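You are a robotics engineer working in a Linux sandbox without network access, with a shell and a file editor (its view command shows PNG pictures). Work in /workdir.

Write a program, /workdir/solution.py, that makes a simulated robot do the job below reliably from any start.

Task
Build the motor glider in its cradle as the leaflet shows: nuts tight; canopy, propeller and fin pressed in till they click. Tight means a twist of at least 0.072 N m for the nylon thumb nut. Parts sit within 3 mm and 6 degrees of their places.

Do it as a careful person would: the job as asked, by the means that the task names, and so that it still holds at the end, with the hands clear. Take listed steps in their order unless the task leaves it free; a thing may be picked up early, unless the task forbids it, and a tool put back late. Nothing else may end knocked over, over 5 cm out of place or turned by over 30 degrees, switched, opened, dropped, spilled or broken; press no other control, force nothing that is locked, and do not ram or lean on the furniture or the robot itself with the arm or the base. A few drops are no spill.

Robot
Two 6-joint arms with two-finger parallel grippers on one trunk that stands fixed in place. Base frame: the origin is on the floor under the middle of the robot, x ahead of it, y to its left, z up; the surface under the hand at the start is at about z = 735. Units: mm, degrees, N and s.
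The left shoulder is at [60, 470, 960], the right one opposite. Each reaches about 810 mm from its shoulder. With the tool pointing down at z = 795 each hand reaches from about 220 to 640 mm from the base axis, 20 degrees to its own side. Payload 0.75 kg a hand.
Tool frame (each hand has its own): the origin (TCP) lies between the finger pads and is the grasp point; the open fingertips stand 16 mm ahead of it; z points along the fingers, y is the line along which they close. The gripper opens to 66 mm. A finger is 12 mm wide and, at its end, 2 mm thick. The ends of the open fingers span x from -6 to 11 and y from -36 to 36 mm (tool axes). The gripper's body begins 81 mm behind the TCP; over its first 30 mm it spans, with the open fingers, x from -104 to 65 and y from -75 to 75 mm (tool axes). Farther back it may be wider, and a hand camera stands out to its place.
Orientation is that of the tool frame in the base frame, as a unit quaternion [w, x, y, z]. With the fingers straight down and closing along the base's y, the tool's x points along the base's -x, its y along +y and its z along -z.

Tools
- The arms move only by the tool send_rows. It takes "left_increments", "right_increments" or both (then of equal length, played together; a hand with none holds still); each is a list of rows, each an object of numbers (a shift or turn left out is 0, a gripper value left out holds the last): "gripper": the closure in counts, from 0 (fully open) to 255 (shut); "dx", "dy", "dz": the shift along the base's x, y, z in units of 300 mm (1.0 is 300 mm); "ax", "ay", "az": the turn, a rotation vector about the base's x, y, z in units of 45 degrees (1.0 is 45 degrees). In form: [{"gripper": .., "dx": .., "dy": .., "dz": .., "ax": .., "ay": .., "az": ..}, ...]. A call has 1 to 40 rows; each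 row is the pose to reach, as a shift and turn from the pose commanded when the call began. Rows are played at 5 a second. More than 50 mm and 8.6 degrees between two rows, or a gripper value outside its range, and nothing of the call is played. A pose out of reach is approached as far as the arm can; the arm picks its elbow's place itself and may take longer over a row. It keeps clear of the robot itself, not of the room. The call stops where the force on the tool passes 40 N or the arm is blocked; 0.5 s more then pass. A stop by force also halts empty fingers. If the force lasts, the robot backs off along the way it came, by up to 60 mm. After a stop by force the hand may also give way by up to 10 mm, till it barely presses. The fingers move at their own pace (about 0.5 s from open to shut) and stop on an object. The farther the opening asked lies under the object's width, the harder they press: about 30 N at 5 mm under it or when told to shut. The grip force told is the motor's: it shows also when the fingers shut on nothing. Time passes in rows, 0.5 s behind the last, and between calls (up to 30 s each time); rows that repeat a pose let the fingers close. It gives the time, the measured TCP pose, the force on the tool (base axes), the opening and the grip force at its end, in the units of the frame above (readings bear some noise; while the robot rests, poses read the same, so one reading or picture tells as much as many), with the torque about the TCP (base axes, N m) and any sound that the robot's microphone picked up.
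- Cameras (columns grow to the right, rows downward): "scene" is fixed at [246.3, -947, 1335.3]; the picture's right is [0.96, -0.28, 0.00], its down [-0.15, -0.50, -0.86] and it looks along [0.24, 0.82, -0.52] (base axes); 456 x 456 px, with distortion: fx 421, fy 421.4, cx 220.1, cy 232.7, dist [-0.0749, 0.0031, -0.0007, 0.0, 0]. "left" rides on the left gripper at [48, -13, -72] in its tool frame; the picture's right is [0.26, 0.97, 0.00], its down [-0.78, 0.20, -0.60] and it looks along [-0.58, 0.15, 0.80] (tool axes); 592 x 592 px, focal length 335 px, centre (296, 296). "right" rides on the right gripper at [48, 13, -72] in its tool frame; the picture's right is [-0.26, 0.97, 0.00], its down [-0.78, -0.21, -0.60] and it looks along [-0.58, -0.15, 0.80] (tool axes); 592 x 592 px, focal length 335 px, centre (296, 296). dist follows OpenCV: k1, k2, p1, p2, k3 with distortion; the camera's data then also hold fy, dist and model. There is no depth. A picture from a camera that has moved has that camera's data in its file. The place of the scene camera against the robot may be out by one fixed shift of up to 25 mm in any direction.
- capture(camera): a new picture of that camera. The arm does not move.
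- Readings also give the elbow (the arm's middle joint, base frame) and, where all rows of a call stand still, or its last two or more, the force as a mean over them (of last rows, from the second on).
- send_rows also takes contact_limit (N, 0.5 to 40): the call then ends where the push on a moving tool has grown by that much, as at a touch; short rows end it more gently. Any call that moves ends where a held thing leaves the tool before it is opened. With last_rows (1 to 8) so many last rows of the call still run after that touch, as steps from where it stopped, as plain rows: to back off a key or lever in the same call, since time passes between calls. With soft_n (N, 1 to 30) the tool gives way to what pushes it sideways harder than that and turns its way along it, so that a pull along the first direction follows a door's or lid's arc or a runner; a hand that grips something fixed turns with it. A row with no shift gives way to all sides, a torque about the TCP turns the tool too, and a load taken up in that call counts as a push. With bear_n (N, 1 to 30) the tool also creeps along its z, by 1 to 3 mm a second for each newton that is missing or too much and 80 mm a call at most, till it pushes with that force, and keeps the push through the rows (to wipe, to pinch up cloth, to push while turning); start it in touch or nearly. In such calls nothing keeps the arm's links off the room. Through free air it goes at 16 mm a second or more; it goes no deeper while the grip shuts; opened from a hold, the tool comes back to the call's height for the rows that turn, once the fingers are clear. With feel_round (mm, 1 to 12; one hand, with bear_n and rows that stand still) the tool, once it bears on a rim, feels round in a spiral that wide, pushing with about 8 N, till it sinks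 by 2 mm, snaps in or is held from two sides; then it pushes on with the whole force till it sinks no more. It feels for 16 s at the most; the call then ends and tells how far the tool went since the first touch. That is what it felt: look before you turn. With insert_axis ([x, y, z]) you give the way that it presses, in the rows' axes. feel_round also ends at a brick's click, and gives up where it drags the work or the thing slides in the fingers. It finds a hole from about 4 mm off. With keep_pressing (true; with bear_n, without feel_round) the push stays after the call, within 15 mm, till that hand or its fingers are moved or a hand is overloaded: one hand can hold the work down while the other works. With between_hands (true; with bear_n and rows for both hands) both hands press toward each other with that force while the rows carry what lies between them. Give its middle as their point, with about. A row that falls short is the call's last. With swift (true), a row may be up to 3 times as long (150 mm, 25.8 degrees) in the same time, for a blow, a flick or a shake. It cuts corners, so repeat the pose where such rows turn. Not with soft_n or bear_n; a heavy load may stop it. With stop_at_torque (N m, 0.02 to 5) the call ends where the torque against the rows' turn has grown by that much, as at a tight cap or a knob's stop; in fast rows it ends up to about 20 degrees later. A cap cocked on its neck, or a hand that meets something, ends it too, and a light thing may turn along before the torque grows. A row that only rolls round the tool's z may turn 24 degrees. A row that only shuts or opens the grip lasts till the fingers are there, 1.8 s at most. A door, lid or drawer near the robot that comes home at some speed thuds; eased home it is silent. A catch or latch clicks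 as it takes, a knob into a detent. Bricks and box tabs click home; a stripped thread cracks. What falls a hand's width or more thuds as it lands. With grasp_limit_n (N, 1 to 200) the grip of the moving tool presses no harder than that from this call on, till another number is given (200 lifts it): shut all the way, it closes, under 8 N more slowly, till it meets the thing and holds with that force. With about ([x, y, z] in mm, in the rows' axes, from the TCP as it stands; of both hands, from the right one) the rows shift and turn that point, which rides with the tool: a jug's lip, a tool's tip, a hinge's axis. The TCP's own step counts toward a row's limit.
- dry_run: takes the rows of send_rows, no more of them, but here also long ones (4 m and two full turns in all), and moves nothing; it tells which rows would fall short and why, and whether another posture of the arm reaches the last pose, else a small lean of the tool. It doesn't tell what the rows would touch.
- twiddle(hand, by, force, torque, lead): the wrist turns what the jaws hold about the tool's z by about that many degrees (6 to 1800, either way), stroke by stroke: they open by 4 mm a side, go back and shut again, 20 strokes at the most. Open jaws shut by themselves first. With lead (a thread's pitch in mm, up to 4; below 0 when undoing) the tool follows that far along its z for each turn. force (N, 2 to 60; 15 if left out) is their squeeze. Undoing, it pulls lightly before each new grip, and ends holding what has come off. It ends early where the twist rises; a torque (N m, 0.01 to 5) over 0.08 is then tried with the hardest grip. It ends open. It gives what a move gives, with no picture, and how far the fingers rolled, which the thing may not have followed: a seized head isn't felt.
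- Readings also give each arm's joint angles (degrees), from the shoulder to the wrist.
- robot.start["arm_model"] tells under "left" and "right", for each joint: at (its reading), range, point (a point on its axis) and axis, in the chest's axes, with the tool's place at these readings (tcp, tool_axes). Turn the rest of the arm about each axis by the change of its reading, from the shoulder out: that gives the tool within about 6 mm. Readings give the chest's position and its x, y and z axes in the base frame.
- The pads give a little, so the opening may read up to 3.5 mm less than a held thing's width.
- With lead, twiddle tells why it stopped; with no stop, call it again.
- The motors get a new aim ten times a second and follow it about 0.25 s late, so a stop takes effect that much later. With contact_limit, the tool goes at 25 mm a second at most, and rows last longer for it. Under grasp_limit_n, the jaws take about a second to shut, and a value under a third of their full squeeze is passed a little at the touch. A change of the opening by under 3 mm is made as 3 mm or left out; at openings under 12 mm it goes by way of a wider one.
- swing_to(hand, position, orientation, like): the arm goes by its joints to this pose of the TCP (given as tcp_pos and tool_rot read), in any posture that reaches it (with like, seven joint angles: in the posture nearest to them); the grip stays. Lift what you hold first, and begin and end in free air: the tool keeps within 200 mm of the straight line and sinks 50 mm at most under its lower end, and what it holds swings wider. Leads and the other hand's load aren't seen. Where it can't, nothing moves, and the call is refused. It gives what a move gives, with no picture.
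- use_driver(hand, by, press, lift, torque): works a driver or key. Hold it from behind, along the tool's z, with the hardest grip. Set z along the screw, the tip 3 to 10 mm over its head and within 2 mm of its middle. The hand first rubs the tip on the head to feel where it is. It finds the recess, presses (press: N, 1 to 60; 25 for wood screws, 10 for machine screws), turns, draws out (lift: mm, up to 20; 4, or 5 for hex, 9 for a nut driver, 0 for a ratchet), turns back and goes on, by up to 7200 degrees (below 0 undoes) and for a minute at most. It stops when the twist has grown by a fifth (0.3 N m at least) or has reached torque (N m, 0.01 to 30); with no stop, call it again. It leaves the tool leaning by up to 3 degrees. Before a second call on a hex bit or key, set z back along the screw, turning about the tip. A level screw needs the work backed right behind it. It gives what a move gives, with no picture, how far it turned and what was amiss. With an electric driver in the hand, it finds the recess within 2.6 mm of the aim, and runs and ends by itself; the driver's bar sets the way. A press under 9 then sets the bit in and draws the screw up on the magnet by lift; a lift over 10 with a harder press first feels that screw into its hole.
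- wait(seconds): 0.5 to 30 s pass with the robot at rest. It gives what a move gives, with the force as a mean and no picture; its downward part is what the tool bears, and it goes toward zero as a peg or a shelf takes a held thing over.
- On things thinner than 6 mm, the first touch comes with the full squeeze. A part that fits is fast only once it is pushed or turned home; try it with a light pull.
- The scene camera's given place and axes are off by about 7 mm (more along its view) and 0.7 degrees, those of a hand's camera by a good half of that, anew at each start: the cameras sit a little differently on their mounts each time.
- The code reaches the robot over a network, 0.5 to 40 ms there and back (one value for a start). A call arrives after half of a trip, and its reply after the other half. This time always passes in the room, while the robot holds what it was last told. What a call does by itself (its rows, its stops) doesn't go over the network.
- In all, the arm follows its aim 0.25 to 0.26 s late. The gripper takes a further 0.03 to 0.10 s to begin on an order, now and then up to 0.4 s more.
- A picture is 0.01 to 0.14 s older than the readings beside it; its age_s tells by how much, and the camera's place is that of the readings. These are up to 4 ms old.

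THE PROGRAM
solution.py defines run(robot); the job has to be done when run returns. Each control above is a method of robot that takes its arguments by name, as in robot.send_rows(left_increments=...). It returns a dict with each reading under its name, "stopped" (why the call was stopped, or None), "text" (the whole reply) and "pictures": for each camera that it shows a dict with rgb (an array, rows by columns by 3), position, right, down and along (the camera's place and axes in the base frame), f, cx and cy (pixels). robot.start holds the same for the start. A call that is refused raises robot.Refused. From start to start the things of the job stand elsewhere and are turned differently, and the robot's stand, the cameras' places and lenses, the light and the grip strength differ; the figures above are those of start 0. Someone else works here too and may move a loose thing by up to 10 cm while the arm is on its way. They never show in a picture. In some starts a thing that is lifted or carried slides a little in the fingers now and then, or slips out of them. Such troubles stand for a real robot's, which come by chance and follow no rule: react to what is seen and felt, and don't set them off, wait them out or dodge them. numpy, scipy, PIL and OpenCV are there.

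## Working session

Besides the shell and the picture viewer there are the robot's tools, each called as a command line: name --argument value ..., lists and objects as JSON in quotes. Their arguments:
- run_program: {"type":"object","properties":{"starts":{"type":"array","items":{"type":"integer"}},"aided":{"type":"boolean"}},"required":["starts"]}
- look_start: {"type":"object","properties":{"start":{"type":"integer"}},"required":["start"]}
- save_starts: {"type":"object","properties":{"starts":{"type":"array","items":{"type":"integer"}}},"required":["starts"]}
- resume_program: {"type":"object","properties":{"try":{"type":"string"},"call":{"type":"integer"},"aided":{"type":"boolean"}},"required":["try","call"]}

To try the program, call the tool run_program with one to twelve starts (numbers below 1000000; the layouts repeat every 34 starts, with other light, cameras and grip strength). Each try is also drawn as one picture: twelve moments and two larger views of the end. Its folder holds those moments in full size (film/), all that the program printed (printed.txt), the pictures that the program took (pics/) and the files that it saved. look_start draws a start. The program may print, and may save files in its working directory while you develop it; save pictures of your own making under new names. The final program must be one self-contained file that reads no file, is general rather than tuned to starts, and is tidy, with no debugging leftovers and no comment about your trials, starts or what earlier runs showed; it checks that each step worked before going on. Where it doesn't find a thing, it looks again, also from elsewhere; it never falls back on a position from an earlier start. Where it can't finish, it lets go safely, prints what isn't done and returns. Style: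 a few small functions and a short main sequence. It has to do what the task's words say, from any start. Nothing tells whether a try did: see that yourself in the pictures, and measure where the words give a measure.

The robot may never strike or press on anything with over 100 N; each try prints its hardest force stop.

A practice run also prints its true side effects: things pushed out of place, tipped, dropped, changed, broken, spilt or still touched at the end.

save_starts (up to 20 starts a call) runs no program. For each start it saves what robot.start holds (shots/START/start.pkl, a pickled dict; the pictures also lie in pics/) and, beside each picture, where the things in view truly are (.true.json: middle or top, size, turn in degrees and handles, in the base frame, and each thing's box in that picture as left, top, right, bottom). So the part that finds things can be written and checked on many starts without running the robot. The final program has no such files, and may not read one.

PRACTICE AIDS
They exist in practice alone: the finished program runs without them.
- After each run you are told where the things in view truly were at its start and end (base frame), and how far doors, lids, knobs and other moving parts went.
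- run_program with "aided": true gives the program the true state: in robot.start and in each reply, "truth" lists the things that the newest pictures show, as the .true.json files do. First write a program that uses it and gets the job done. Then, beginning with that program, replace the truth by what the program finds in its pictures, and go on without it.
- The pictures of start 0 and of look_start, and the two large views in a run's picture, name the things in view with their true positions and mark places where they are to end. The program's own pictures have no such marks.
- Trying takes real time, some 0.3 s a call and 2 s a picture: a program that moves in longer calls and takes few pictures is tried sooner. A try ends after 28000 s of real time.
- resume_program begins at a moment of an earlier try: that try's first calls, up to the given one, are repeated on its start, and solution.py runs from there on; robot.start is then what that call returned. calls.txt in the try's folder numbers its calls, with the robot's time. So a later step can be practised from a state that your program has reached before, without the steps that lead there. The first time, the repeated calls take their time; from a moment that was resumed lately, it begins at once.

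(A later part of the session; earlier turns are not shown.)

```bash
cd /workdir; cat src/d_arm.py src/e_kit.py
```

```text
from c_view import *  #DEV


# ---------------------------------------------------------------- the arms

UPPER_ARM, FOREARM, HAND = np.array([59.55, 0.0, 300.0]), 300.0, 199.8
LOWEST, HIGHEST = np.array([-120, -90, 18, -150, 12, -166]), np.array([120, 66, 160, 150, 120, 166])
STICTION = np.array([0.23, 0.42, 0.3, 0.07, 0.07, 0.07])
STIFFNESS = np.radians([43, 265, 227, 78, 37, 10.4]) * 1000
SCATTER = spread(0.8, 0.8, 0.8, 0.25, 0.25, 0.25)


def tool_for(joints):
    """The tool's pose, from the shoulder."""
    upper = rot(joints[0] * Z) @ rot(joints[1] * Y)
    fore = upper @ rot(joints[2] * Y)
    hand = fore @ rot(joints[3] * Z) @ rot(joints[4] * Y) @ rot(joints[5] * Z)
    return pose(upper @ UPPER_ARM + FOREARM * fore[:, 2] + HAND * hand[:, 2], hand)


def joints_for(tools):
    """Joint angles for one or many tool poses; out of reach the arm is stretched toward them."""
    wrist = tools[..., :3, 3] - HAND * tools[..., :3, 2]
    (x, y, z), far, upper, crook = np.moveaxis(wrist, -1, 0), norm(wrist, axis=-1), norm(UPPER_ARM), np.arctan2(*UPPER_ARM[::2])
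    waist = np.arctan2(y, x)
    shoulder = np.arctan2(np.hypot(x, y), z) - np.arccos(np.clip((far ** 2 + upper ** 2 - FOREARM ** 2) / (2 * upper * far), -1, 1)) - crook
    elbow = np.arccos(np.clip((far ** 2 - upper ** 2 - FOREARM ** 2) / (2 * upper * FOREARM), -1, 1)) + crook
    (cw, cp), (sw, sp) = np.cos([waist, shoulder + elbow])[..., None], np.sin([waist, shoulder + elbow])[..., None]
    out, side, up = cw * tools[..., 0, :3] + sw * tools[..., 1, :3], cw * tools[..., 1, :3] - sw * tools[..., 0, :3], tools[..., 2, :3]
    down, along = cp * out - sp * up, sp * out + cp * up
    return np.degrees(np.stack([waist, shoulder, elbow, np.arctan2(side[..., 2], down[..., 2]), np.arccos(np.clip(along[..., 2], -1, 1)),
                                np.arctan2(along[..., 1], -along[..., 0])], -1))


def strain(joints):
    """How awkward a posture is: it grows near the joints' ends and as the arm stretches, and is inf out of reach."""
    spare = np.minimum(joints - LOWEST, HIGHEST - joints).min(-1)
    return np.where(spare > 0, 8 / (np.abs(spare) + 4) + (np.maximum(38 - joints[..., 2], 0) / 8) ** 2, np.inf)


def slopes(function, values, about=None):
    """How the pose that a function gives changes with each of its values."""
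    here = function(values)
    return np.array([between(here, function(values + step), about) for step in 0.01 * np.eye(len(values))]).T / 0.01


def subdivided(path, shift=32.0, turn=7.0):
    """A path of joint angles in steps that move the tool by no more than these."""
    result = []
    for start, end in zip(path, path[1:]):
        tools = [tool_for(joints) for joints in np.linspace(start, end, 7)]
        steps = np.array([between(a, b) for a, b in zip(tools, tools[1:])])
        count = 6 * max(norm(steps[:, :3], axis=1).max() / shift, norm(steps[:, 3:], axis=1).max() / turn)
        result += list(np.linspace(start, end, int(count) + 2)[1:])
    return np.array(result)


def as_rows(steps):
    return [dict(zip(('dx', 'dy', 'dz', 'ax', 'ay', 'az'), step)) for step in (np.array(steps) / (300, 300, 300, 45, 45, 45)).tolist()]


def camera_of(picture):
    return pose(picture['position'], np.array([picture['right'], picture['down'], picture['along']]).T)


class Arm:
    """One arm with its hand and camera. It learns how its readings differ from where the hand truly is."""

    def __init__(self, robot, side):
        self.robot, self.side = robot, side
        self.shoulder = np.add(robot.start['chest position'], robot.start['arm_model'][side]['point'][1])
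        self.rest = np.array([-8 if side == 'left' else 8, -8, 95, 0, 85, 0])
        self.errors = np.zeros(24)
        self.error_doubt = spread(40, 40, 8, 0.7, 0.7, 0.7, 0.7, 0.7, 0.7, 3, 3, 3, 1, 1, 1, 0.4, 0.4, 0.4, *np.sqrt(np.diag(SCATTER)))
        self.read(robot.start)
        self.mount = inv(tool_for(self.joints)) @ pose(-self.shoulder) @ camera_of(robot.start['pictures'][side])
        self.mount_doubt, self.looked_from = spread(4, 4, 4, 0.4, 0.4, 0.4), self.joints
        self.ready = self.located = False
        self.load = self.hold = self.aim = None

    def read(self, reply):
        w, *axis = reply[self.side + '_tool_rot']
        turn = 2 * np.degrees(np.arctan2(norm(axis), w)) * unit(np.array(axis))
        self.joints = joints_for(pose(reply[self.side + '_tcp_pos'] - self.shoulder, turn))
        self.gap, self.squeeze = reply[self.side + '_finger_gap'], reply[self.side + '_grip_force']
        self.force, self.moment = np.array(reply[self.side + '_wrist_force']), np.array(reply[self.side + '_moment'])
        return reply

    def ends(self, errors):
        """What the errors put before and behind the chain of joints; the last six hold only near the present posture."""
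        tip = errors[12:18] + errors[18:]
        return pose(self.shoulder - (520, 0, 747) + errors[:3], errors[3:6]), pose(tip[:3], tip[3:])

    def tool_at(self, joints, errors=None):
        errors = self.errors if errors is None else errors
        base, tip = self.ends(errors)
        return base @ tool_for(joints + errors[6:12]) @ tip

    def joints_at(self, tools):
        base, tip = self.ends(self.errors)
        return joints_for(inv(base) @ tools @ inv(tip)) - self.errors[6:12]

    @property
    def tool(self):
        return self.tool_at(self.joints)

    @property
    def hand(self):
        return fingers(self.gap), self.tool

    @property
    def parked(self):
        return norm(self.joints - self.rest) < 6

    @property
    def board(self):
        """The board's pose in the robot's base frame."""
        return inv(self.ends(self.errors)[0] @ pose(-self.shoulder))

    def board_moved(self, shift):
        """Allows for a move of the board that is known only roughly."""
        levers = np.zeros((24, 3))
        levers[:2, :2], levers[:3, 2], levers[5, 2] = np.eye(2), np.radians(np.cross(Z, self.ends(self.errors)[0][:3, 3])), 1
        self.errors[:3] -= shift
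        self.error_doubt = self.error_doubt + levers @ spread(30, 15, 3) @ levers.T

    # ------------------------------------------------------------ seeing

    def capture(self):
        return self.robot.capture(camera=self.side)['pictures'][self.side]

    def camera_at(self, errors):
        return self.tool_at(self.joints, errors) @ self.mount

    def look(self, picture=None):
        """Takes a picture, and improves the arm's calibration by what it shows of the board."""
        picture = picture or self.capture()
        kept = np.r_[np.ones(18), np.full(6, 0.97 * np.exp(-norm(self.joints - self.looked_from) / 40))]
        self.errors, self.error_doubt, self.looked_from = kept * self.errors, np.outer(kept, kept) * self.error_doubt, self.joints
        self.error_doubt[18:, 18:] += (1 - kept[-1] ** 2) * SCATTER
        view, change = View(picture, self.camera_at(self.errors)), slopes(self.camera_at, self.errors)
        doubt = change @ self.error_doubt @ change.T + SCATTER
        if np.diag(doubt)[:3].max() > 7 ** 2 or np.diag(doubt)[3:].max() > 1.5 ** 2:
            doubt = view.find_board(doubt, (fingers(self.gap - 6), self.tool))
        weight = view.fit_grid(doubt) if doubt is not None and self.ready else None
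        self.located = weight is not None
        if self.located:
            self.calibrate(view.camera, inv(weight) + SCATTER / 100)
        view.camera = self.camera_at(self.errors)
        return view

    def calibrate(self, camera, doubt):
        """Fits the errors to a pose that the camera is measured to have."""
        before = self.errors
        for _ in range(3):
            change = slopes(self.camera_at, self.errors)
            gain = self.error_doubt @ change.T @ inv(change @ self.error_doubt @ change.T + doubt)
            self.errors = before + gain @ (between(self.camera_at(self.errors), camera) + change @ (self.errors - before))
        self.error_doubt = self.error_doubt - gain @ change @ self.error_doubt
        self.error_doubt = (self.error_doubt + self.error_doubt.T) / 2

    def find_fingers(self, picture):
        """Measures where the camera sits on the hand, if the fingers stand out well enough for that."""
        view, shape, doubt = View(picture, self.mount), fingers(self.gap), self.mount_doubt
        shifts = corners(*np.outer(np.sqrt(np.diag(doubt)[:3]), np.linspace(-1.5, 1.5, 9)))
        guess = pose(shifts[view.contrasts(shape, pose(), shifts).argmax()] * (not self.ready))
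        found, doubt, agree, expected = view.fit(shape, guess, doubt, reaches=(6, 4, 2))
        note('fingers', agree, expected, between(pose(), found))  #DEV
        if agree > 0.85 * expected:
            self.mount, self.mount_doubt, self.ready = inv(found) @ self.mount, 4 * doubt + spread(0.1, 0.1, 0.2, 0.05, 0.05, 0.05), True

    # ------------------------------------------------------------ moving

    def step(self, steps, gap=None):
        """Sends shifts and turns from the pose last commanded."""
        rows = as_rows(steps)
        for row, opening in zip(rows, np.broadcast_to(gap, len(rows)) if gap is not None else ()):
            row['gripper'] = int(np.clip((66.2 - opening) / 0.2612, 0, 255)) if opening else 255
        reply = self.read(self.robot.send_rows(**{self.side + '_increments': rows}))
        stopped = reply['stopped']
        if self.aim is not None:
            self.aim = None if stopped else moved(self.aim, steps[-1])
        if stopped and 'reach' not in stopped and 'short' not in stopped and (self.load or 'left the tool' not in stopped):
            raise Trouble(stopped)
        return reply

    def send(self, aims, gap=None, touching=False):
        """Sends joint angles. In free air the arm is taken to be where it was last sent; in touch its aim is kept track of."""
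        start = tool_for(self.joints) if self.aim is None else self.aim
        self.aim = start if touching else None
        return self.step([between(start, tool_for(aim)) for aim in aims], gap)

    def play(self, path, gap=None):
        """Goes through joint angles from where the arm is now, a little ahead of them to overcome friction."""
        lead = STICTION * np.tanh(np.diff(np.vstack([self.joints, path]), axis=0) / 0.1)
        return self.send(np.vstack([path + lead, path[-1] + lead[-1], path[-1]]), gap)

    def follow(self, path, gap=None):
        """Goes along a path of any length through free air."""
        path = subdivided([self.joints, *path])
        while len(path):
            turns = [norm(rotvec(tool_for(joints) @ inv(tool_for(self.joints)))) for joints in path[:36]]
            count = int(np.sum(np.maximum.accumulate(turns) < 150))
            self.play(path[:count], gap)
            path = path[count:]
            path = subdivided([self.joints, *path], 40, 8) if len(path) else path

    def glide(self, goal, gap=None):
        """Goes to a tool pose near by on a straight line."""
        start, change = self.tool, between(self.tool, goal)
        count = int(max(norm(change[:3]) / 10, norm(change[3:]) / 5)) + 1
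        path = self.joints_at(np.array([moved(start, change * share) for share in np.linspace(0, 1, count + 1)[1:]]))
        path[:, 2] = np.maximum(path[:, 2], 17)
        self.play(path, gap)

    def close_in(self, goal, straight, way=Z, gap=None):
        """Backs off and comes to a pose, on a straight line for the last stretch.

        The joints always arrive from the same side, so friction shifts them alike each time and a repeat makes up for it.
        """
        axes = self.ends(self.errors)[0][:3, :3]
        step, way = (between(self.tool, goal).reshape(2, 3) @ axes).ravel(), way @ axes
        aside = rot(self.joints[0] * Z) @ (-9, 8, 14) + 8 * (way - way[2] * Z)
        clear, top = max(straight + step[:3] @ way, 0) * way, step + np.r_[straight * way + aside, 0, 0, 0]
        start = np.r_[clear, 0, 0, 0]
        count = int(max(norm((top - start)[:3]) / 20, norm(top[3:]) / 4)) + 2
        rows = [start] * (1 + int(norm(clear) / 10)) if clear.any() else []
        rows = [row * (index + 1) / len(rows) for index, row in enumerate(rows)] + [*np.linspace(start, top, count)[1:], top, top]
        rows += [top - np.r_[share * aside, 0, 0, 0] for share in (0.3, 0.55, 0.8)]
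        rows += [step + np.r_[height * way, 0, 0, 0] for height in np.linspace(straight, 0, int(straight / 3) + 2)]
        self.step(rows, gap)

    def miss(self, goal, point):
        """How far a point that rides with the tool is from its mark at the goal, and how far the tool is turned."""
        return between(goal, self.tool, point)

    def pushing(self, tool, force, point):
        """The joint angles to aim for so that the tool, if it is held up at a pose, pushes with a force at a point."""
        joints = self.joints_at(tool)
        return joints + np.degrees(slopes(self.tool_at, joints, point)[:3].T @ force) / STIFFNESS

    def push(self, goal, force, point, rows=4):
        start, end = self.joints if self.aim is None else joints_for(self.aim), self.pushing(goal, force, point)
        count = max(rows, len(subdivided([start, end], 25, 5)))
        return self.send([*np.linspace(start, end, count + 1)[1:], end], touching=True)

    def relax(self):
        """Takes back whatever the arm aims beyond where it is."""
        if self.aim is not None:
            self.send(subdivided([joints_for(self.aim), self.joints], 15, 3))

    def grip(self, gap):
        self.step([np.zeros(6)], gap)
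from d_arm import *  #DEV


# ---------------------------------------------------------------- the parts and how to hold them

SKEWS = np.array([moved(pose(), (0, 0, 0, tilt, 0, roll), PINCH) for tilt in (0, -12, 12) for roll in (0, -15, 15, -30, 30)])


def pinches(point, axis, width, leans, cost=0.0):
    """Tool poses in a part's frame that close along an axis on a point, each with the width held and a cost."""
    result = []
    for lean, across in itertools.product(leans, (axis, -axis)):
        along = rot(lean * axis) @ (X if axis[2] else -Z)
        turn = np.c_[np.cross(across, along), across, along]
        result.append((pose(point - turn @ PINCH, turn), width, cost))
    return result


def box_pinches(size, high):
    result = pinches(high * Z, X, size[0], range(-55, 56, 5)) + pinches(high * Z, Y, size[1], range(-55, 56, 5), 0.3)
    return result + [grip for axis, width in zip((X, Y, Z), size) for grip in pinches(size[2] / 2 * Z, axis, width, range(0, 360, 15), 1)]


def rests(shape):
    """The poses in which a shape lies on a level top at the origin, the upright one first."""
    planes, result = ConvexHull(shape.points).equations, []
    heights = -(planes[:, :3] @ shape.middle + planes[:, 3])
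    for down in (-Z, X, -X, Y, -Y, Z):
        best = np.argmin(heights + 1000 * (planes[:, :3] @ down < 0.95))
        axis = np.cross(planes[best, :3], -Z)
        turn = rot(angle(planes[best, :3], -Z) * (unit(axis) if norm(axis) > 1e-6 else Y))
        result.append(pose(heights[best] * Z - turn @ shape.middle, turn))
    return result


class Part:
    """A piece of the kit. Its seat is in the fuselage's frame; it goes in against its way, and over its depth.

    Twins are the turns that leave it looking the same. Foam gives under the fingers.
    """

    def __init__(self, name, shape, seat, depth, grips, twins=1, home=None, way=Z, clicks=False, foam=False):
        self.name, self.shape, self.seat, self.depth, self.way, self.clicks = name, shape, pose(seat), depth, way, clicks
        self.grips, self.widths, self.costs = map(np.array, zip(*grips))
        self.twins = np.array([pose(turn=turn * Z) for turn in np.arange(twins) * 360 / twins])
        self.rests, self.cloud = rests(shape), shape.cloud(6)
        self.frame, self.home, self.done, self.foam = home, home, False, foam


def kit():
    """The parts in the leaflet's order."""
    leans = range(-55, 56, 5)
    battery, receiver = Shape([Solid(bevelled(16, 44, 20, 1.5), YELLOW)]), Shape([Solid(bevelled(14, 22, 20, 1.5), DARK)])
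    parts = [Part('battery', battery, (0, 136, 54), 10, box_pinches((16, 44, 20), 15), 2),
             Part('receiver', receiver, (0, 96, 54), 10, box_pinches((14, 22, 20), 15), 2)]
    grips = pinches((0, 5, 15), X, 11, range(-55, 11, 5)) + pinches(15 * Z, Y, 22, leans) + box_pinches((11, 22, 20), 15)[92:]
    parts += [Part('servo', servo_shape(), (0, y, 54), 10, grips) for y in (-39, -71)]
    grips = [grip for y in (0, -20, 20, -36) for grip in pinches((0, y, 6), X, 42, leans, abs(y) / 12)]
    parts.append(Part('canopy', canopy_shape(), (0, 123.3, DECK), 16, grips, clicks=True))
    parts.append(Part('propeller', propeller_shape(), (0, 200, 56), 12, pinches((0, 16, -1), X, 26, leans),
                      home=pose((2, 370, 21), 8.5 * Y), way=Y, clicks=True))
    grips = pinches((8, 0, 1.2), Y, 59.3, range(-10, 11, 5))[::2] + pinches((20, 0, 1.5), Y, 59.3, leans, 5)
    parts.append(Part('tailplane', tailplane_shape(), (0, -176, DECK), 4, grips, home=pose((20, -285, 10)), foam=True))
    parts.append(Part('fin', fin_shape(), (0, -176, 53), 16, pinches((0, -3, 32), X, 5, leans), home=pose((100, -385, 0)),
                      clicks=True, foam=True))
    grips = [grip for lean in range(-50, -24, 5) for grip in pinches((0, 40, 9) - rot(lean * X) @ (3 * Z), X, 32, [lean])]
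    parts.append(Part('wing', WING, (0, 28, 80), 20, grips, home=WING_HOME, foam=True))
    grips = pinches(7.5 * Z, X, 15.5, range(-135, 136, 5)) + pinches(6 * Z, Z, 12, range(0, 360, 15), 1)
    return parts + [Part('nut', nut_shape(), (0, y, WING_TOP), 11, grips, 24) for y in STUDS]
```

```bash
cd /workdir; cat src/f_plan.py src/g_find.py
```

```text
from e_kit import *  #DEV


# ---------------------------------------------------------------- planning

Carry = collections.namedtuple('Carry', 'arm grip start skew end last')


def room(things, points, slack=0.0):
    """The least room between some points and the things."""
    return min(shape.distance(apply(inv(frame), points), np.broadcast_to(slack, len(points))) for shape, frame in things)


def assembled(parts):
    """The fuselage with these parts in their seats."""
    shapes = [FUSELAGE] + [part.shape.at(part.seat) for part in parts]
    return Shape([solid for shape in shapes for solid in shape.solids], [mark for shape in shapes for mark in shape.marks])


class Bench:
    """The arms and what is known of the things on the table."""

    def __init__(self, robot):
        self.robot, self.arms = robot, [Arm(robot, side) for side in ('left', 'right')]
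        self.parts, self.glider, self.fuselage = kit(), FUSELAGE, FUSELAGE_HOME

    def board_distance(self):
        return np.mean([arm.board[0, 3] for arm in self.arms])

    def set_done(self, part, done):
        part.done = done
        self.glider = assembled([part for part in self.parts if part.done])

    def things(self, but=None):
        away = [but] + [arm.load for arm in self.arms]
        lying = [(part.shape, part.frame) for part in self.parts if part not in away and not part.done and part.frame is not None]
        return [(GROUND, pose()), (STANDS, pose()), (self.glider, self.fuselage)] + lying

    def opening(self, part, frame, hold, width):
        """How far the fingers can open round a part that lies at a frame without touching anything, or None."""
        things, tool = self.things(part), frame @ hold
        for gap in np.minimum(width + np.array([1.5, 22, 14, 7]), 66):
            points, slack = hand_cloud(gap)
            free = all(room([thing], apply(tool, points), slack) > max(gap - width, 5) / 10 for thing in things)
            if gap < width + 2 and not free:
                break
            if gap > width + 2 and free and room([(part.shape, inv(hold))], points) > 2:
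                return gap
        return None

    def hold_costs(self, part, frames, way=Z, skew=np.eye(4)):
        """How awkward each grip is for each arm with the part at each frame; inf where it is out of reach."""
        tools = np.asarray(frames)[:, None] @ (part.grips @ skew)
        leans = np.degrees(np.arccos(np.clip(-tools[..., 2, 2], -1, 1)))
        fair = leans < np.where(tools[..., 2, 0] > 0, 46, 56)
        costs = np.full((len(frames), len(self.arms), len(part.grips)), np.inf, 'f4')
        for index, arm in enumerate(self.arms):
            strains = [strain(arm.joints_at(pose(way * height) @ tools[fair])) for height in (0, part.depth + 8)]
            costs[:, index][fair] = (leans[fair] / 25) ** 2 + np.maximum(*strains)
        return costs + part.costs + norm(rotvec(skew)) / 5

    def spots(self, part, count=36):
        """Free places on the board for putting a part down, clear of the finished glider, and how crowded each is."""
        half = norm(part.shape.high - part.shape.low) / 2
        places = corners(np.arange(-145, 130, 15), np.arange(-420, 421, 30), [0])
        things = self.things(part)[1:] + [(assembled(self.parts), self.fuselage)]
        free = np.min([solid.distance(apply(inv(frame), places + lift * Z)) for shape, frame in things for solid in shape.solids
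                       for lift in (8, 50, 90)], 0)
        free = np.minimum(np.minimum(free, 70), (BOARD_HALF - np.abs(places[:, :2])).min(1) + 8) - half
        chosen = []
        for index in np.argsort(-free):
            if free[index] > 6 and all(norm(places[index] - places[other]) > 70 for other in chosen):
                chosen.append(index)
        return places[chosen][:count], 25 / (free[chosen][:count] + 10)

    def stops(self, part, rests):
        """Frames in which a part could be put down, and the costs of holding it there."""
        places, crowded = self.spots(part)
        frames = np.array([pose(place, turn * Z) @ rest for place in places for turn in range(0, 360, 30) for rest in rests]).reshape(-1, 4, 4)
        return frames, self.hold_costs(part, frames) + np.repeat(crowded, 12 * len(rests))[:, None, None]

    def chain(self, part, takes, goals, stops=None):
        """The cheapest way to one of the goals, with up to two stops: its cost and its first carry, or None.

        Takes are the ways to pick the part up, as (frame, skew) with the costs of each grip; those found blocked are struck out.
        """
        (starts, first), ends = takes, len(goals[0])
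        frames, costs = goals if stops is None else map(np.concatenate, zip(goals, stops))
        free = functools.cache(lambda node, grip: self.opening(part, frames[node], part.grips[grip], part.widths[grip]))
        while True:
            onward, stages = np.where(np.arange(len(frames)) < ends, 0, np.inf), []
            for _ in range(3):
                totals = costs + onward[:, None, None]
                stages.append((totals.argmin(0), costs + totals.min(0)))
                onward = np.minimum(onward, stages[-1][1].min((1, 2)) + 4)
            totals = first + totals.min(0)
            for start, arm, grip in zip(*np.unravel_index(np.argsort(totals, None)[:np.isfinite(totals).sum()], totals.shape)):
                frame, skew = starts[start]
                if self.opening(part, frame, part.grips[grip] @ skew, part.widths[grip]):
                    break
                first[start, :, grip] = np.inf
            else:
                return None
            node = stages.pop()[0][arm, grip]
            carry, needs = Carry(self.arms[arm], grip, frame, skew, frames[node], node < ends), [(node, grip)]
            while node >= ends:
                targets, finish = stages.pop()
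                hold = np.unravel_index(finish[node].argmin(), finish[node].shape)
                needs += [(node, hold[1]), (targets[hold], hold[1])]
                node = targets[hold]
            blocked = [need for need in needs if not free(*need)]
            if not blocked:
                return totals[start, arm, grip], carry
            for node, grip in blocked:
                costs[node, :, grip] = np.inf

    def takes(self, part, skews=SKEWS):
        frames = part.frame @ part.twins
        return [(frame, skew) for skew in skews for frame in frames], np.concatenate([self.hold_costs(part, frames, Z, skew) for skew in skews])

    def seats(self, part):
        frames = self.fuselage @ part.seat @ part.twins
        return frames, self.hold_costs(part, frames, part.way)

    def plan(self, part):
        """The next carry toward a part's seat, by way of free places where that is much easier."""
        takes, seats = self.takes(part), self.seats(part)
        best = self.chain(part, takes, seats)
        for rests, fair in ((part.rests[:1], 7), (part.rests[:3], 1000)):
            if part.home is None and (best is None or best[0] > fair):
                best = self.chain(part, takes, seats, self.stops(part, rests))
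        if best is None:
            raise Trouble(f'the {part.name} cannot be reached')
        return best[1]

    def stays_in_reach(self, part):
        """Whether a part will still be easy to take when the parts before it have been built in."""
        glider, self.glider = self.glider, assembled(self.parts[:self.parts.index(part)])
        best = self.chain(part, self.takes(part, SKEWS[:1]), self.seats(part))
        self.glider = glider
        return best is not None and best[0] < 7

    def route(self, arm, goal, gap):
        """Joint angles that lead to the goal's, over whatever is in the way."""
        points = np.r_[hand_cloud(gap)[0][::4], np.zeros((0, 3)) if arm.load is None else apply(arm.hold, arm.load.cloud)]

        def clearance(joints):
            return room(self.things(), apply(arm.tool_at(joints), points))

        needed = min(20, clearance(arm.joints) - 1, clearance(goal) - 1)
        for lift in (0, 4, 8, 14, 22, 32):
            up = np.array([0, -lift, 0, 0, 0, 0])
            path = [arm.joints + up, goal + up, goal] if lift else [goal]
            over = subdivided([arm.joints + up, goal + up], 15, 6)
            if all(clearance(joints) > (20 if lift else needed) for joints in over):
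                break
        return path

    def travel(self, arm, goal, gap=None):
        """Takes a hand to a pose in free air; the other hand makes way first."""
        other = self.arms[arm is self.arms[0]]
        if min(norm((other.tool - tool)[:2, 3]) for tool in np.linspace(arm.tool, goal, 6)) < 400:
            self.park(other)
        joints = np.clip(arm.joints_at(goal), LOWEST - 4, HIGHEST + 4)
        arm.follow(self.route(arm, joints, arm.gap if gap is None else max(gap, arm.gap)), gap)

    def park(self, arm):
        if not arm.parked:
            arm.follow(self.route(arm, arm.rest, 66), 66 if arm.load is None else None)
from f_plan import *  #DEV


# ---------------------------------------------------------------- finding and measuring

def screens(bench, arm, but=None):
    """What may hide a part from an arm's camera."""
    held = [] if arm.load in (None, but) else [(arm.load.shape, arm.tool @ arm.hold)]
    return bench.things(but)[1:] + [arm.hand] + held


def looking_at(arm, target, distance, azimuth, elevation):
    """The tool's pose with its camera that far from a target, looking down on it."""
    turn = rot(azimuth * Z) @ rot((elevation + 127) * Y)
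    return pose(target - distance * rot(azimuth * Z) @ rot(elevation * Y) @ X - turn @ arm.mount[:3, 3], turn)


def find_bearings(bench, arm, count):
    """Looks at the board from several sides until the arm knows where it stands."""
    side = np.array([1, 1 if arm.side == 'left' else -1, 1])
    for target, azimuth, elevation, gap in 2 * [((-20, 120, 0), -45, 60, 66), ((0, 300, 0), 15, 70, 30), ((20, 330, 0), -10, 50, 66),
                                                ((-60, 40, 0), -60, 70, 66), ((-80, 250, 0), -25, 75, 66)]:
        bench.travel(arm, looking_at(arm, side * target, 300, side[1] * azimuth, elevation), gap if arm.ready else 66)
        picture = arm.capture()
        arm.find_fingers(picture)
        arm.look(picture)
        count -= arm.located
        if count == 0:
            return
    raise Trouble('the board is not found')


def measure(bench, arm, view, part):
    """Refines where a resting part is; tells whether it is there."""
    middle = apply(part.frame, part.shape.middle)
    frame, _, agree, expected = view.fit(part.shape, part.frame, spread(4, 4, 0.2, 0.3, 0.3, 8), screens(bench, arm, part), (12, 6, 3, 2), middle)
    note('measure', part.name, agree, expected, between(part.frame, frame, middle))  #DEV
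    if agree > max(12, 0.55 * expected):
        part.frame = frame
        return True
    return False


def squashed(arm):
    """The shape of the held part; foam is narrower in the grip."""
    if not arm.load.foam:
        return arm.load.shape
    return arm.load.shape.at(np.diag([*(1 + (min((arm.gap + 1) / arm.width, 1) - 1) * arm.hold[1, :3].round() ** 2), 1]))


def measure_load(bench, arm, view, doubt):
    """Refines how a part sits in the fingers, searching farther where it has slipped."""
    tool, part, shape = arm.tool, arm.load, squashed(arm)
    pinch, others = apply(tool, PINCH), screens(bench, arm, part)
    fits = [view.fit(shape, tool @ arm.hold, turned(doubt, tool), others, (10, 5, 3, 2), pinch)]
    if fits[0][2] < 0.8 * fits[0][3]:
        shifts = corners(np.arange(-9, 10, 1.5), [0], np.arange(-6, 10, 1.5))
        holds = [moved(arm.hold, np.r_[0, 0, 0, turn * Y], PINCH) for turn in range(-24, 25, 4)]
        scores = np.array([view.contrasts(shape, tool @ hold, shifts @ hold[:3, :3]) for hold in holds])
        turn, shift = np.unravel_index(scores.argmax(), scores.shape)
        fits.append(view.fit(shape, tool @ moved(holds[turn], shifts[shift]), turned(spread(2, 1, 2, 2, 4, 2), tool), others, (8, 5, 3, 2), pinch))
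    frame, _, agree, expected = max(fits, key=lambda fit: fit[2] / (fit[3] + 10) * (1.1 if fit is fits[0] else 1))
    note('load', part.name, [fit[2:] for fit in fits], between(arm.hold, inv(tool) @ frame, PINCH))  #DEV
    if agree > max(12, 0.45 * expected):
        arm.hold = inv(tool) @ frame


def measure_glider(bench, arm, view, point, slid, sunk):
    """Refines where the glider lies; it has a little play in its cradle and gives under a push."""
    others = [thing for thing in screens(bench, arm) if thing[0] is not bench.glider]
    guess = moved(FUSELAGE_HOME, bench.fuselage[1, 3] * Y)
    frame, _, agree, expected = view.fit(bench.glider, guess, spread(0.7, slid, sunk, sunk / 4, 0.7, 0.2), others, (10, 5, 3, 2), point)
    note('glider', agree, expected, between(FUSELAGE_HOME, frame, point))  #DEV
    if agree > max(20, 0.5 * expected):
        bench.fuselage = frame


def is_seated(bench, arm, view, part, proud=0):
    """Measures a part that has been let go, and tells whether it is in its seat or at most that far out of it."""
    middle = apply(part.frame, part.shape.middle)
    measure_glider(bench, arm, view, middle, 1.5, 0.3)
    seat = bench.fuselage @ part.seat
    fits = [view.fit(part.shape, guess, spread(1.5, 1.5, 1.5, 3, 3, 3), screens(bench, arm, part), (10, 5, 3, 2), middle)
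            for guess in (pose(proud * Z) @ seat, part.frame)]
    frame, _, agree, expected = max(fits, key=lambda fit: fit[2])
    miss = between(seat, frame, middle)
    note('seated', part.name, [fit[2:] for fit in fits], miss)  #DEV
    part.frame = frame if agree > max(12, 0.5 * expected) else None
    miss[2] -= np.clip(miss[2], 0, proud)
    return part.frame is not None and norm(miss[:3]) < 2.5 and norm(miss[3:5] if len(part.twins) > 2 else miss[3:]) < 5 + proud
```

```bash
cd /workdir; cat src/h_job.py src/i_main.py
```

```text
from g_find import *  #DEV


# ---------------------------------------------------------------- taking and putting down

def rehearse(arm, goal, straight, way=Z):
    """Practises an approach short of its end, until the hand arrives on the mark."""
    for attempt in range(4):
        arm.close_in(goal, straight, way)
        miss = arm.miss(goal, apply(goal, PINCH))
        note('rehearsed', miss)  #DEV
        if norm(miss[:3]) < 2.5:
            break


def arrive(arm, goal, straight):
    """Comes down to a pose, again if the hand ends off the mark."""
    for attempt in range(5):
        arm.close_in(goal, straight)
        miss = arm.miss(goal, apply(goal, PINCH))
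        note('arrived', miss, arm.force)  #DEV
        if norm(miss[:3]) < 1.6 + 0.3 * attempt:
            break


def holds(arm):
    return arm.squeeze > 3 and (arm.width / 4 if arm.load.foam else arm.width - 4.5) < arm.gap < arm.width + 3


def pick(bench, arm, part, grip):
    """Takes a part off the table."""
    hold, width = part.grips[grip], part.widths[grip]
    pinch, points = apply(part.frame @ hold, PINCH), apply(part.frame, part.cloud)
    rise = points[norm((points - pinch)[:, :2], axis=1) < 45, 2].max() - pinch[2] + 6
    bench.travel(arm, pose((rise + 10) * Z) @ part.frame @ hold @ pose(-25 * Z), bench.opening(part, part.frame, hold, width))
    for rehearsed in (False, True):
        if not measure(bench, arm, arm.look(), part):
            part.frame = None
            raise Trouble(f'the {part.name} is not where it was')
        if not rehearsed:
            rehearse(arm, pose((rise + 2) * Z) @ part.frame @ hold, rise)
    arrive(arm, part.frame @ hold, rise)
    arm.grip(0)
    arm.step([np.zeros(6)] * 2, 0)
    arm.load, arm.hold, arm.width = part, inv(arm.tool) @ part.frame, width
    note('gripped', arm.gap, arm.squeeze, width, between(hold, inv(arm.hold))[:3], arm.force)  #DEV
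    if not holds(arm):
        raise Trouble(f'the {part.name} was missed')
    measure_load(bench, arm, arm.look(), spread(2, 2, 1, 1, 1, 3))
    arm.glide(pose((part.depth + 15) * Z) @ arm.tool)


def release(bench, arm):
    """Opens the fingers and draws them clear."""
    part = arm.load
    part.frame, arm.load = arm.tool @ arm.hold, None
    arm.grip(bench.opening(part, part.frame, inv(arm.hold), arm.width) or arm.width + 7)
    arm.glide(pose(35 * Z) @ arm.tool)


def look_at_load(bench, arm, doubt):
    view = arm.look()
    if not holds(arm):
        raise Trouble(f'the {arm.load.name} has slipped out')
    measure_load(bench, arm, view, doubt)
    return view


def put_down(bench, arm, frame):
    """Sets the held part down on the board."""
    bench.travel(arm, pose(40 * Z) @ frame @ inv(arm.hold))
    look_at_load(bench, arm, spread(0.7, 0.3, 0.7, 0.3, 1, 0.3))
    goal = frame @ inv(arm.hold)
    rehearse(arm, pose(12 * Z) @ goal, 12)
    arm.close_in(pose(-Z) @ goal, 12)
    arm.push(goal, -Z, frame[:3, 3], 2)
    arm.relax()
    part = arm.load
    release(bench, arm)
    part.frame = moved(frame, (part.frame - frame)[:3, 3] * (1, 1, 0))


# ---------------------------------------------------------------- seating

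def seat_at(bench, part, height):
    return bench.fuselage @ pose(part.way * height) @ part.seat


def holding(bench, arm, height):
    """The tool's pose with the held part that far out of its seat."""
    return seat_at(bench, arm.load, height) @ inv(arm.hold)


def offset(bench, arm):
    """How far the held part is out of its seat, and how far beside it."""
    shift = between(seat_at(bench, arm.load, 0), arm.tool @ arm.hold)[:3]
    return shift @ arm.load.way, shift - shift @ arm.load.way * arm.load.way


def check_load(bench, arm, slid, sunk):
    """Measures the held part and the glider from where the hand is."""
    view = look_at_load(bench, arm, spread(0.7, 0.3, 0.7, 0.5, 2, 0.3))
    measure_glider(bench, arm, view, seat_at(bench, arm.load, arm.load.depth)[:3, 3], slid, sunk)
    note('offset', *offset(bench, arm), rotvec(arm.tool @ arm.hold @ inv(seat_at(bench, arm.load, 0))))  #DEV


def peephole(bench, arm):
    """A pose near the seat in which the held part hides little of it."""
    part, mouth, choices = arm.load, seat_at(bench, arm.load, arm.load.depth)[:3, 3], []
    for shift in ((0, 0, 25), (-30, 0, 25), (30, 0, 25), (0, -45, 30), (0, 45, 30), (0, 70, 25)):
        tool = pose(shift) @ holding(bench, arm, part.depth + 5)
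        view = View.planned(tool @ arm.mount)
        points, tangents, _ = view.samples(bench.glider, bench.fuselage, [(part.shape, tool @ arm.hold), (fingers(arm.gap), tool)])
        weights = 1 / (1 + (norm(apply(bench.fuselage, points) - mouth, axis=1) / 60) ** 2)
        free = room(bench.things(), apply(tool @ arm.hold, part.cloud)) > 10 and spare(arm.joints_at(tool)) > -4
        choices.append((min(*(weights @ tangents[:, :2] ** 2), 12) - norm(shift) / 15 + 100 * free, tool))
    return max(choices, key=lambda choice: choice[0])[1]


def hover(bench, arm):
    """Measures the seat, and brings the held part in front of it."""
    part = arm.load
    bench.travel(arm, peephole(bench, arm))
    check_load(bench, arm, 3, 0.3)
    tool = holding(bench, arm, 0)
    if room(bench.things(), apply(tool, hand_cloud(arm.gap)[0])) < -1 or spare(arm.joints_at(tool)) < -8:
        raise Trouble(f'the {part.name} sits badly in the fingers')
    rehearse(arm, holding(bench, arm, part.depth + 7), 12, part.way)
    check_load(bench, arm, 0.3, 0.3)


def enter(bench, arm):
    """Offers the held part to its seat a few times; tells whether it went in instead of meeting the rim."""
    part, allowance = arm.load, np.zeros(3)
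    height = max(part.depth - 7, -2)
    for attempt in range(6):
        arm.close_in(pose(allowance) @ holding(bench, arm, height), 12 - allowance @ part.way, part.way)
        out, aside = offset(bench, arm)
        note('peck', out - height, aside, arm.force)  #DEV
        allowance = 0.4 * aside + (out - height) * part.way
        likely = out < height + 3 and (height > 0 or norm(aside) < 1.1)
        if likely or attempt == 2:
            check_load(bench, arm, 1, 2)
            if (likely or height > 0) and offset(bench, arm)[0] < height + 3.8:
                return True
    arm.glide(pose(20 * part.way) @ arm.tool)
    return False


def press(bench, arm):
    """Pushes the held part home: lightly, or harder and harder until it clicks."""
    part, clicked = arm.load, False
    for force in np.arange(3, 34, 2.5) if part.clicks else [2]:
        clicked = bool(arm.push(holding(bench, arm, 0), -force * part.way, seat_at(bench, part, 0)[:3, 3], 2).get('heard'))
        note('push', force, *offset(bench, arm), arm.force)  #DEV
        if clicked:
            break
    arm.relax()
    if part.clicks and not clicked:
        raise Trouble(f'the {part.name} does not click')


# ---------------------------------------------------------------- the board

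def fingertip(point, lean):
    """The pose of the shut fingers at a point, leaning away from the robot."""
    turn = rot((180 - lean) * Y)
    return pose(point - turn @ PINCH, turn)


def touch(bench, arm, points):
    """Brings the shut fingers down to the handiest free one of some points; gives their pose there."""
    cloud, slack = hand_cloud(0)
    tools = [fingertip(point, lean) for point in points for lean in range(0, 31, 10)]
    for tool in sorted(tools, key=lambda tool: -min(spare(arm.joints_at(tool)), 20) - abs(tool[1, 3]) / 20 + 50 * tool[2, 2]):
        if room(bench.things()[1:], apply(tool, cloud), slack) > 15:
            bench.travel(arm, pose(50 * Z) @ tool, 0)
            arm.look()
            rehearse(arm, pose(25 * Z) @ tool, 10)
            arm.close_in(tool, 25)
            return tool
    raise Trouble('there is no free place to touch the board')


def take_post(bench, arm):
    """Grips the near end of one of the cradle's posts; gives the tool's pose there."""
    point, width = POSTS[bench.arms.index(arm)]
    tool = fingertip(np.array(point), 35)
    bench.travel(arm, pose((-10, 0, 55)) @ tool, width + 26)
    arm.look()
    rehearse(arm, pose(30 * Z) @ tool, 12)
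    arrive(arm, tool, 30)
    arm.grip(0)
    note('post', arm.gap, width, arm.miss(tool, point))  #DEV
    if abs(arm.gap - width) > 4:
        raise Trouble('the cradle was missed')
    return arm.tool


def slide_board(bench, goal, way):
    """With both hands, draws the board near by its cradle (way -1) or pushes it away by its edge (way 1)."""
    for attempt in range(3):
        stroke = (goal - bench.board_distance()) * X
        note('board', [arm.board[:3, 3] for arm in bench.arms], [heading(arm.board) for arm in bench.arms])  #DEV
        if way * stroke[0] < 15:
            return
        tools, rows = [], {}
        for arm, side in zip(bench.arms, (1, -1)):
            tools.append(take_post(bench, arm) if way < 0 else touch(bench, arm, corners([-212], side * np.arange(220, 431, 30), [-9])))
            shares = np.r_[0, 0, np.linspace(0, 1, 24), np.ones(6)]
            forces = 7 * way * np.r_[0.3, 0.6, np.ones(26), 0.6, 0.3, 0, 0]
            path = [pose(share * (stroke + 9 * (way > 0) * X)) @ tools[-1] for share in shares]
            aims = [arm.pushing(tool, force * X, apply(tool, PINCH)) for tool, force in zip(path, forces)]
            rows[arm.side + '_increments'] = as_rows([between(tool_for(arm.joints), tool_for(aim)) for aim in aims])
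        reply = bench.robot.send_rows(**rows)
        for arm, tool in zip(bench.arms, tools):
            arm.read(reply)
            note('stroke', between(tool, arm.tool), arm.force)  #DEV
            arm.board_moved((arm.tool - tool)[0, 3] * X)
            arm.grip(66 if way < 0 else 0)
            arm.glide(pose((-15, 0, 45)) @ arm.tool)
        for arm in bench.arms:
            find_bearings(bench, arm, 1)


def hold_board(bench, arm):
    """Presses the board down with the shut fingers, so that it stays put under a push from the side."""
    tool = touch(bench, arm, corners(np.arange(-90, 91, 15), np.arange(-390, -239, 15), [0]))
    arm.push(tool, -25 * Z, apply(tool, PINCH))


# ---------------------------------------------------------------- the nuts

def roll(arm, turns, gaps):
    """Rolls the wrist through angles from where it was last sent, with a gap between the fingers for each."""
    axis = tool_for(arm.joints)[:3, 2]
    arm.step([np.r_[0, 0, 0, turn * axis] for turn in turns], gaps)


def straddle(bench, nut):
    """Brings the open fingers of the handier arm down round a nut on its stud; gives that arm."""
    centre, choices = seat_at(bench, nut, 11)[:3, 3], []
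    for arm, lean, skew in itertools.product(bench.arms, range(0, 36, 2), (0, -25, 25)):
        azimuth = arm.joints_at(fingertip(centre, 0))[0] + skew
        turn = rot(azimuth * Z) @ rot((180 - lean) * Y)
        tool = pose(centre - turn @ (PINCH - 1.2 * X), turn)
        if spare(arm.joints_at(pose(20 * Z) @ tool)) > 3:
            choices.append((lean + abs(skew) / 5, arm, tool))
    if not choices:
        raise Trouble('the nut cannot be reached')
    _, arm, tool = min(choices, key=lambda choice: choice[0])
    bench.travel(arm, pose(35 * Z) @ tool, 24)
    measure_glider(bench, arm, arm.look(), centre, 1, 0.3)
    tool = pose(seat_at(bench, nut, 11)[:3, 3] - centre) @ tool
    rehearse(arm, pose(12 * Z) @ tool, 12)
    arrive(arm, tool, 12)
    return arm


def resists(arm):
    """Twists the nut firmly from the wrist's middle position, and tells whether it holds out against that."""
    roll(arm, (-23, -46, -46, -46), (22, 22, 22, 10))
    twists = []
    for _ in range(2):
        roll(arm, (6, 12, 12), 10)
        twists.append(-arm.moment @ tool_for(arm.joints)[:3, 2])
    note('twist', twists, arm.gap, arm.squeeze)  #DEV
    roll(arm, (0, 22), (22, 22))
    return max(twists) > 0.11


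def tighten(bench, nut):
    """Runs a nut down its stud with strokes of the wrist, until it has twice stood up to a firm twist."""
    arm, firm = straddle(bench, nut), 0
    roll(arm, (17, 34), 22)
    for batch in range(24):
        roll(arm, 5 * [0, -23, -46, -68, -68, -46, -23, 0], 5 * (4 * [22] + 4 * [12 if firm else 13.6]))
        note('strokes', arm.gap, arm.squeeze, apply(arm.tool, PINCH), arm.force, arm.moment)  #DEV
        if not 14 < arm.gap < 19:
            break
        if batch > 7:
            firm = firm + 1 if resists(arm) else 0
        if firm == 2:
            break
    roll(arm, (0, 0, -17, -34), 24)
    arm.glide(pose(35 * Z) @ arm.tool)
    if firm < 2 or not is_seated(bench, arm, arm.look(), nut):
        raise Trouble('the nut is not tight')
from h_job import *  #DEV


# ---------------------------------------------------------------- the job

HANDY = 455


def carry(bench, part, direct=True):
    """Picks a part up. Gives the arm if its grip suits the seat; else puts the part where it can be taken better."""
    if part.frame is None:
        search(bench, [part])
    plan = bench.plan(part, direct)
    if plan is None:
        raise Trouble(f'the {part.name} cannot be reached')
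    arm, grip, part.frame, goal, last = plan
    note('PLAN', part.name, arm.side, grip, last, angle((part.frame @ part.grips[grip])[:3, 2], -Z), angle((goal @ part.grips[grip])[:3, 2], -Z), goal[:3, 3])  #DEV
    pick(bench, arm, part, grip)
    if last:
        part.seat = pose(part.seat[:3, 3], (inv(bench.fuselage) @ goal)[:3, :3])
        return arm
    put_down(bench, arm, goal)
    return None


def seat(bench, arm):
    """Puts the held part in its seat and lets go; tells whether it is there."""
    part, other = arm.load, bench.arms[arm is bench.arms[0]]
    if part.way @ Z == 0:
        hold_board(bench, other)
    for attempt in range(3):
        hover(bench, arm)
        note('CP', 'over%d' % bench.parts.index(part))  #DEV
        if enter(bench, arm):
            break
    else:
        raise Trouble(f'the {part.name} does not go in')
    press(bench, arm)
    release(bench, arm)
    if other.aim is not None:
        withdraw(other)
    return is_seated(bench, arm, arm.look(), part, 5 * (part.name == 'nut'))


def withdraw(arm):
    arm.relax()
    arm.glide(pose(40 * Z) @ arm.tool)


def install(bench, part):
    for attempt in range(5):
        arm = carry(bench, part)
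        if arm:
            break
    if not arm or not seat(bench, arm):
        raise Trouble(f'the {part.name} is not in its seat')
    if part.name == 'nut':
        note('CP', 'on%d' % bench.parts.index(part))  #DEV
        tighten(bench, part)
    bench.set_done(part, True)
    note('CP', 'done%d' % bench.parts.index(part))  #DEV
```

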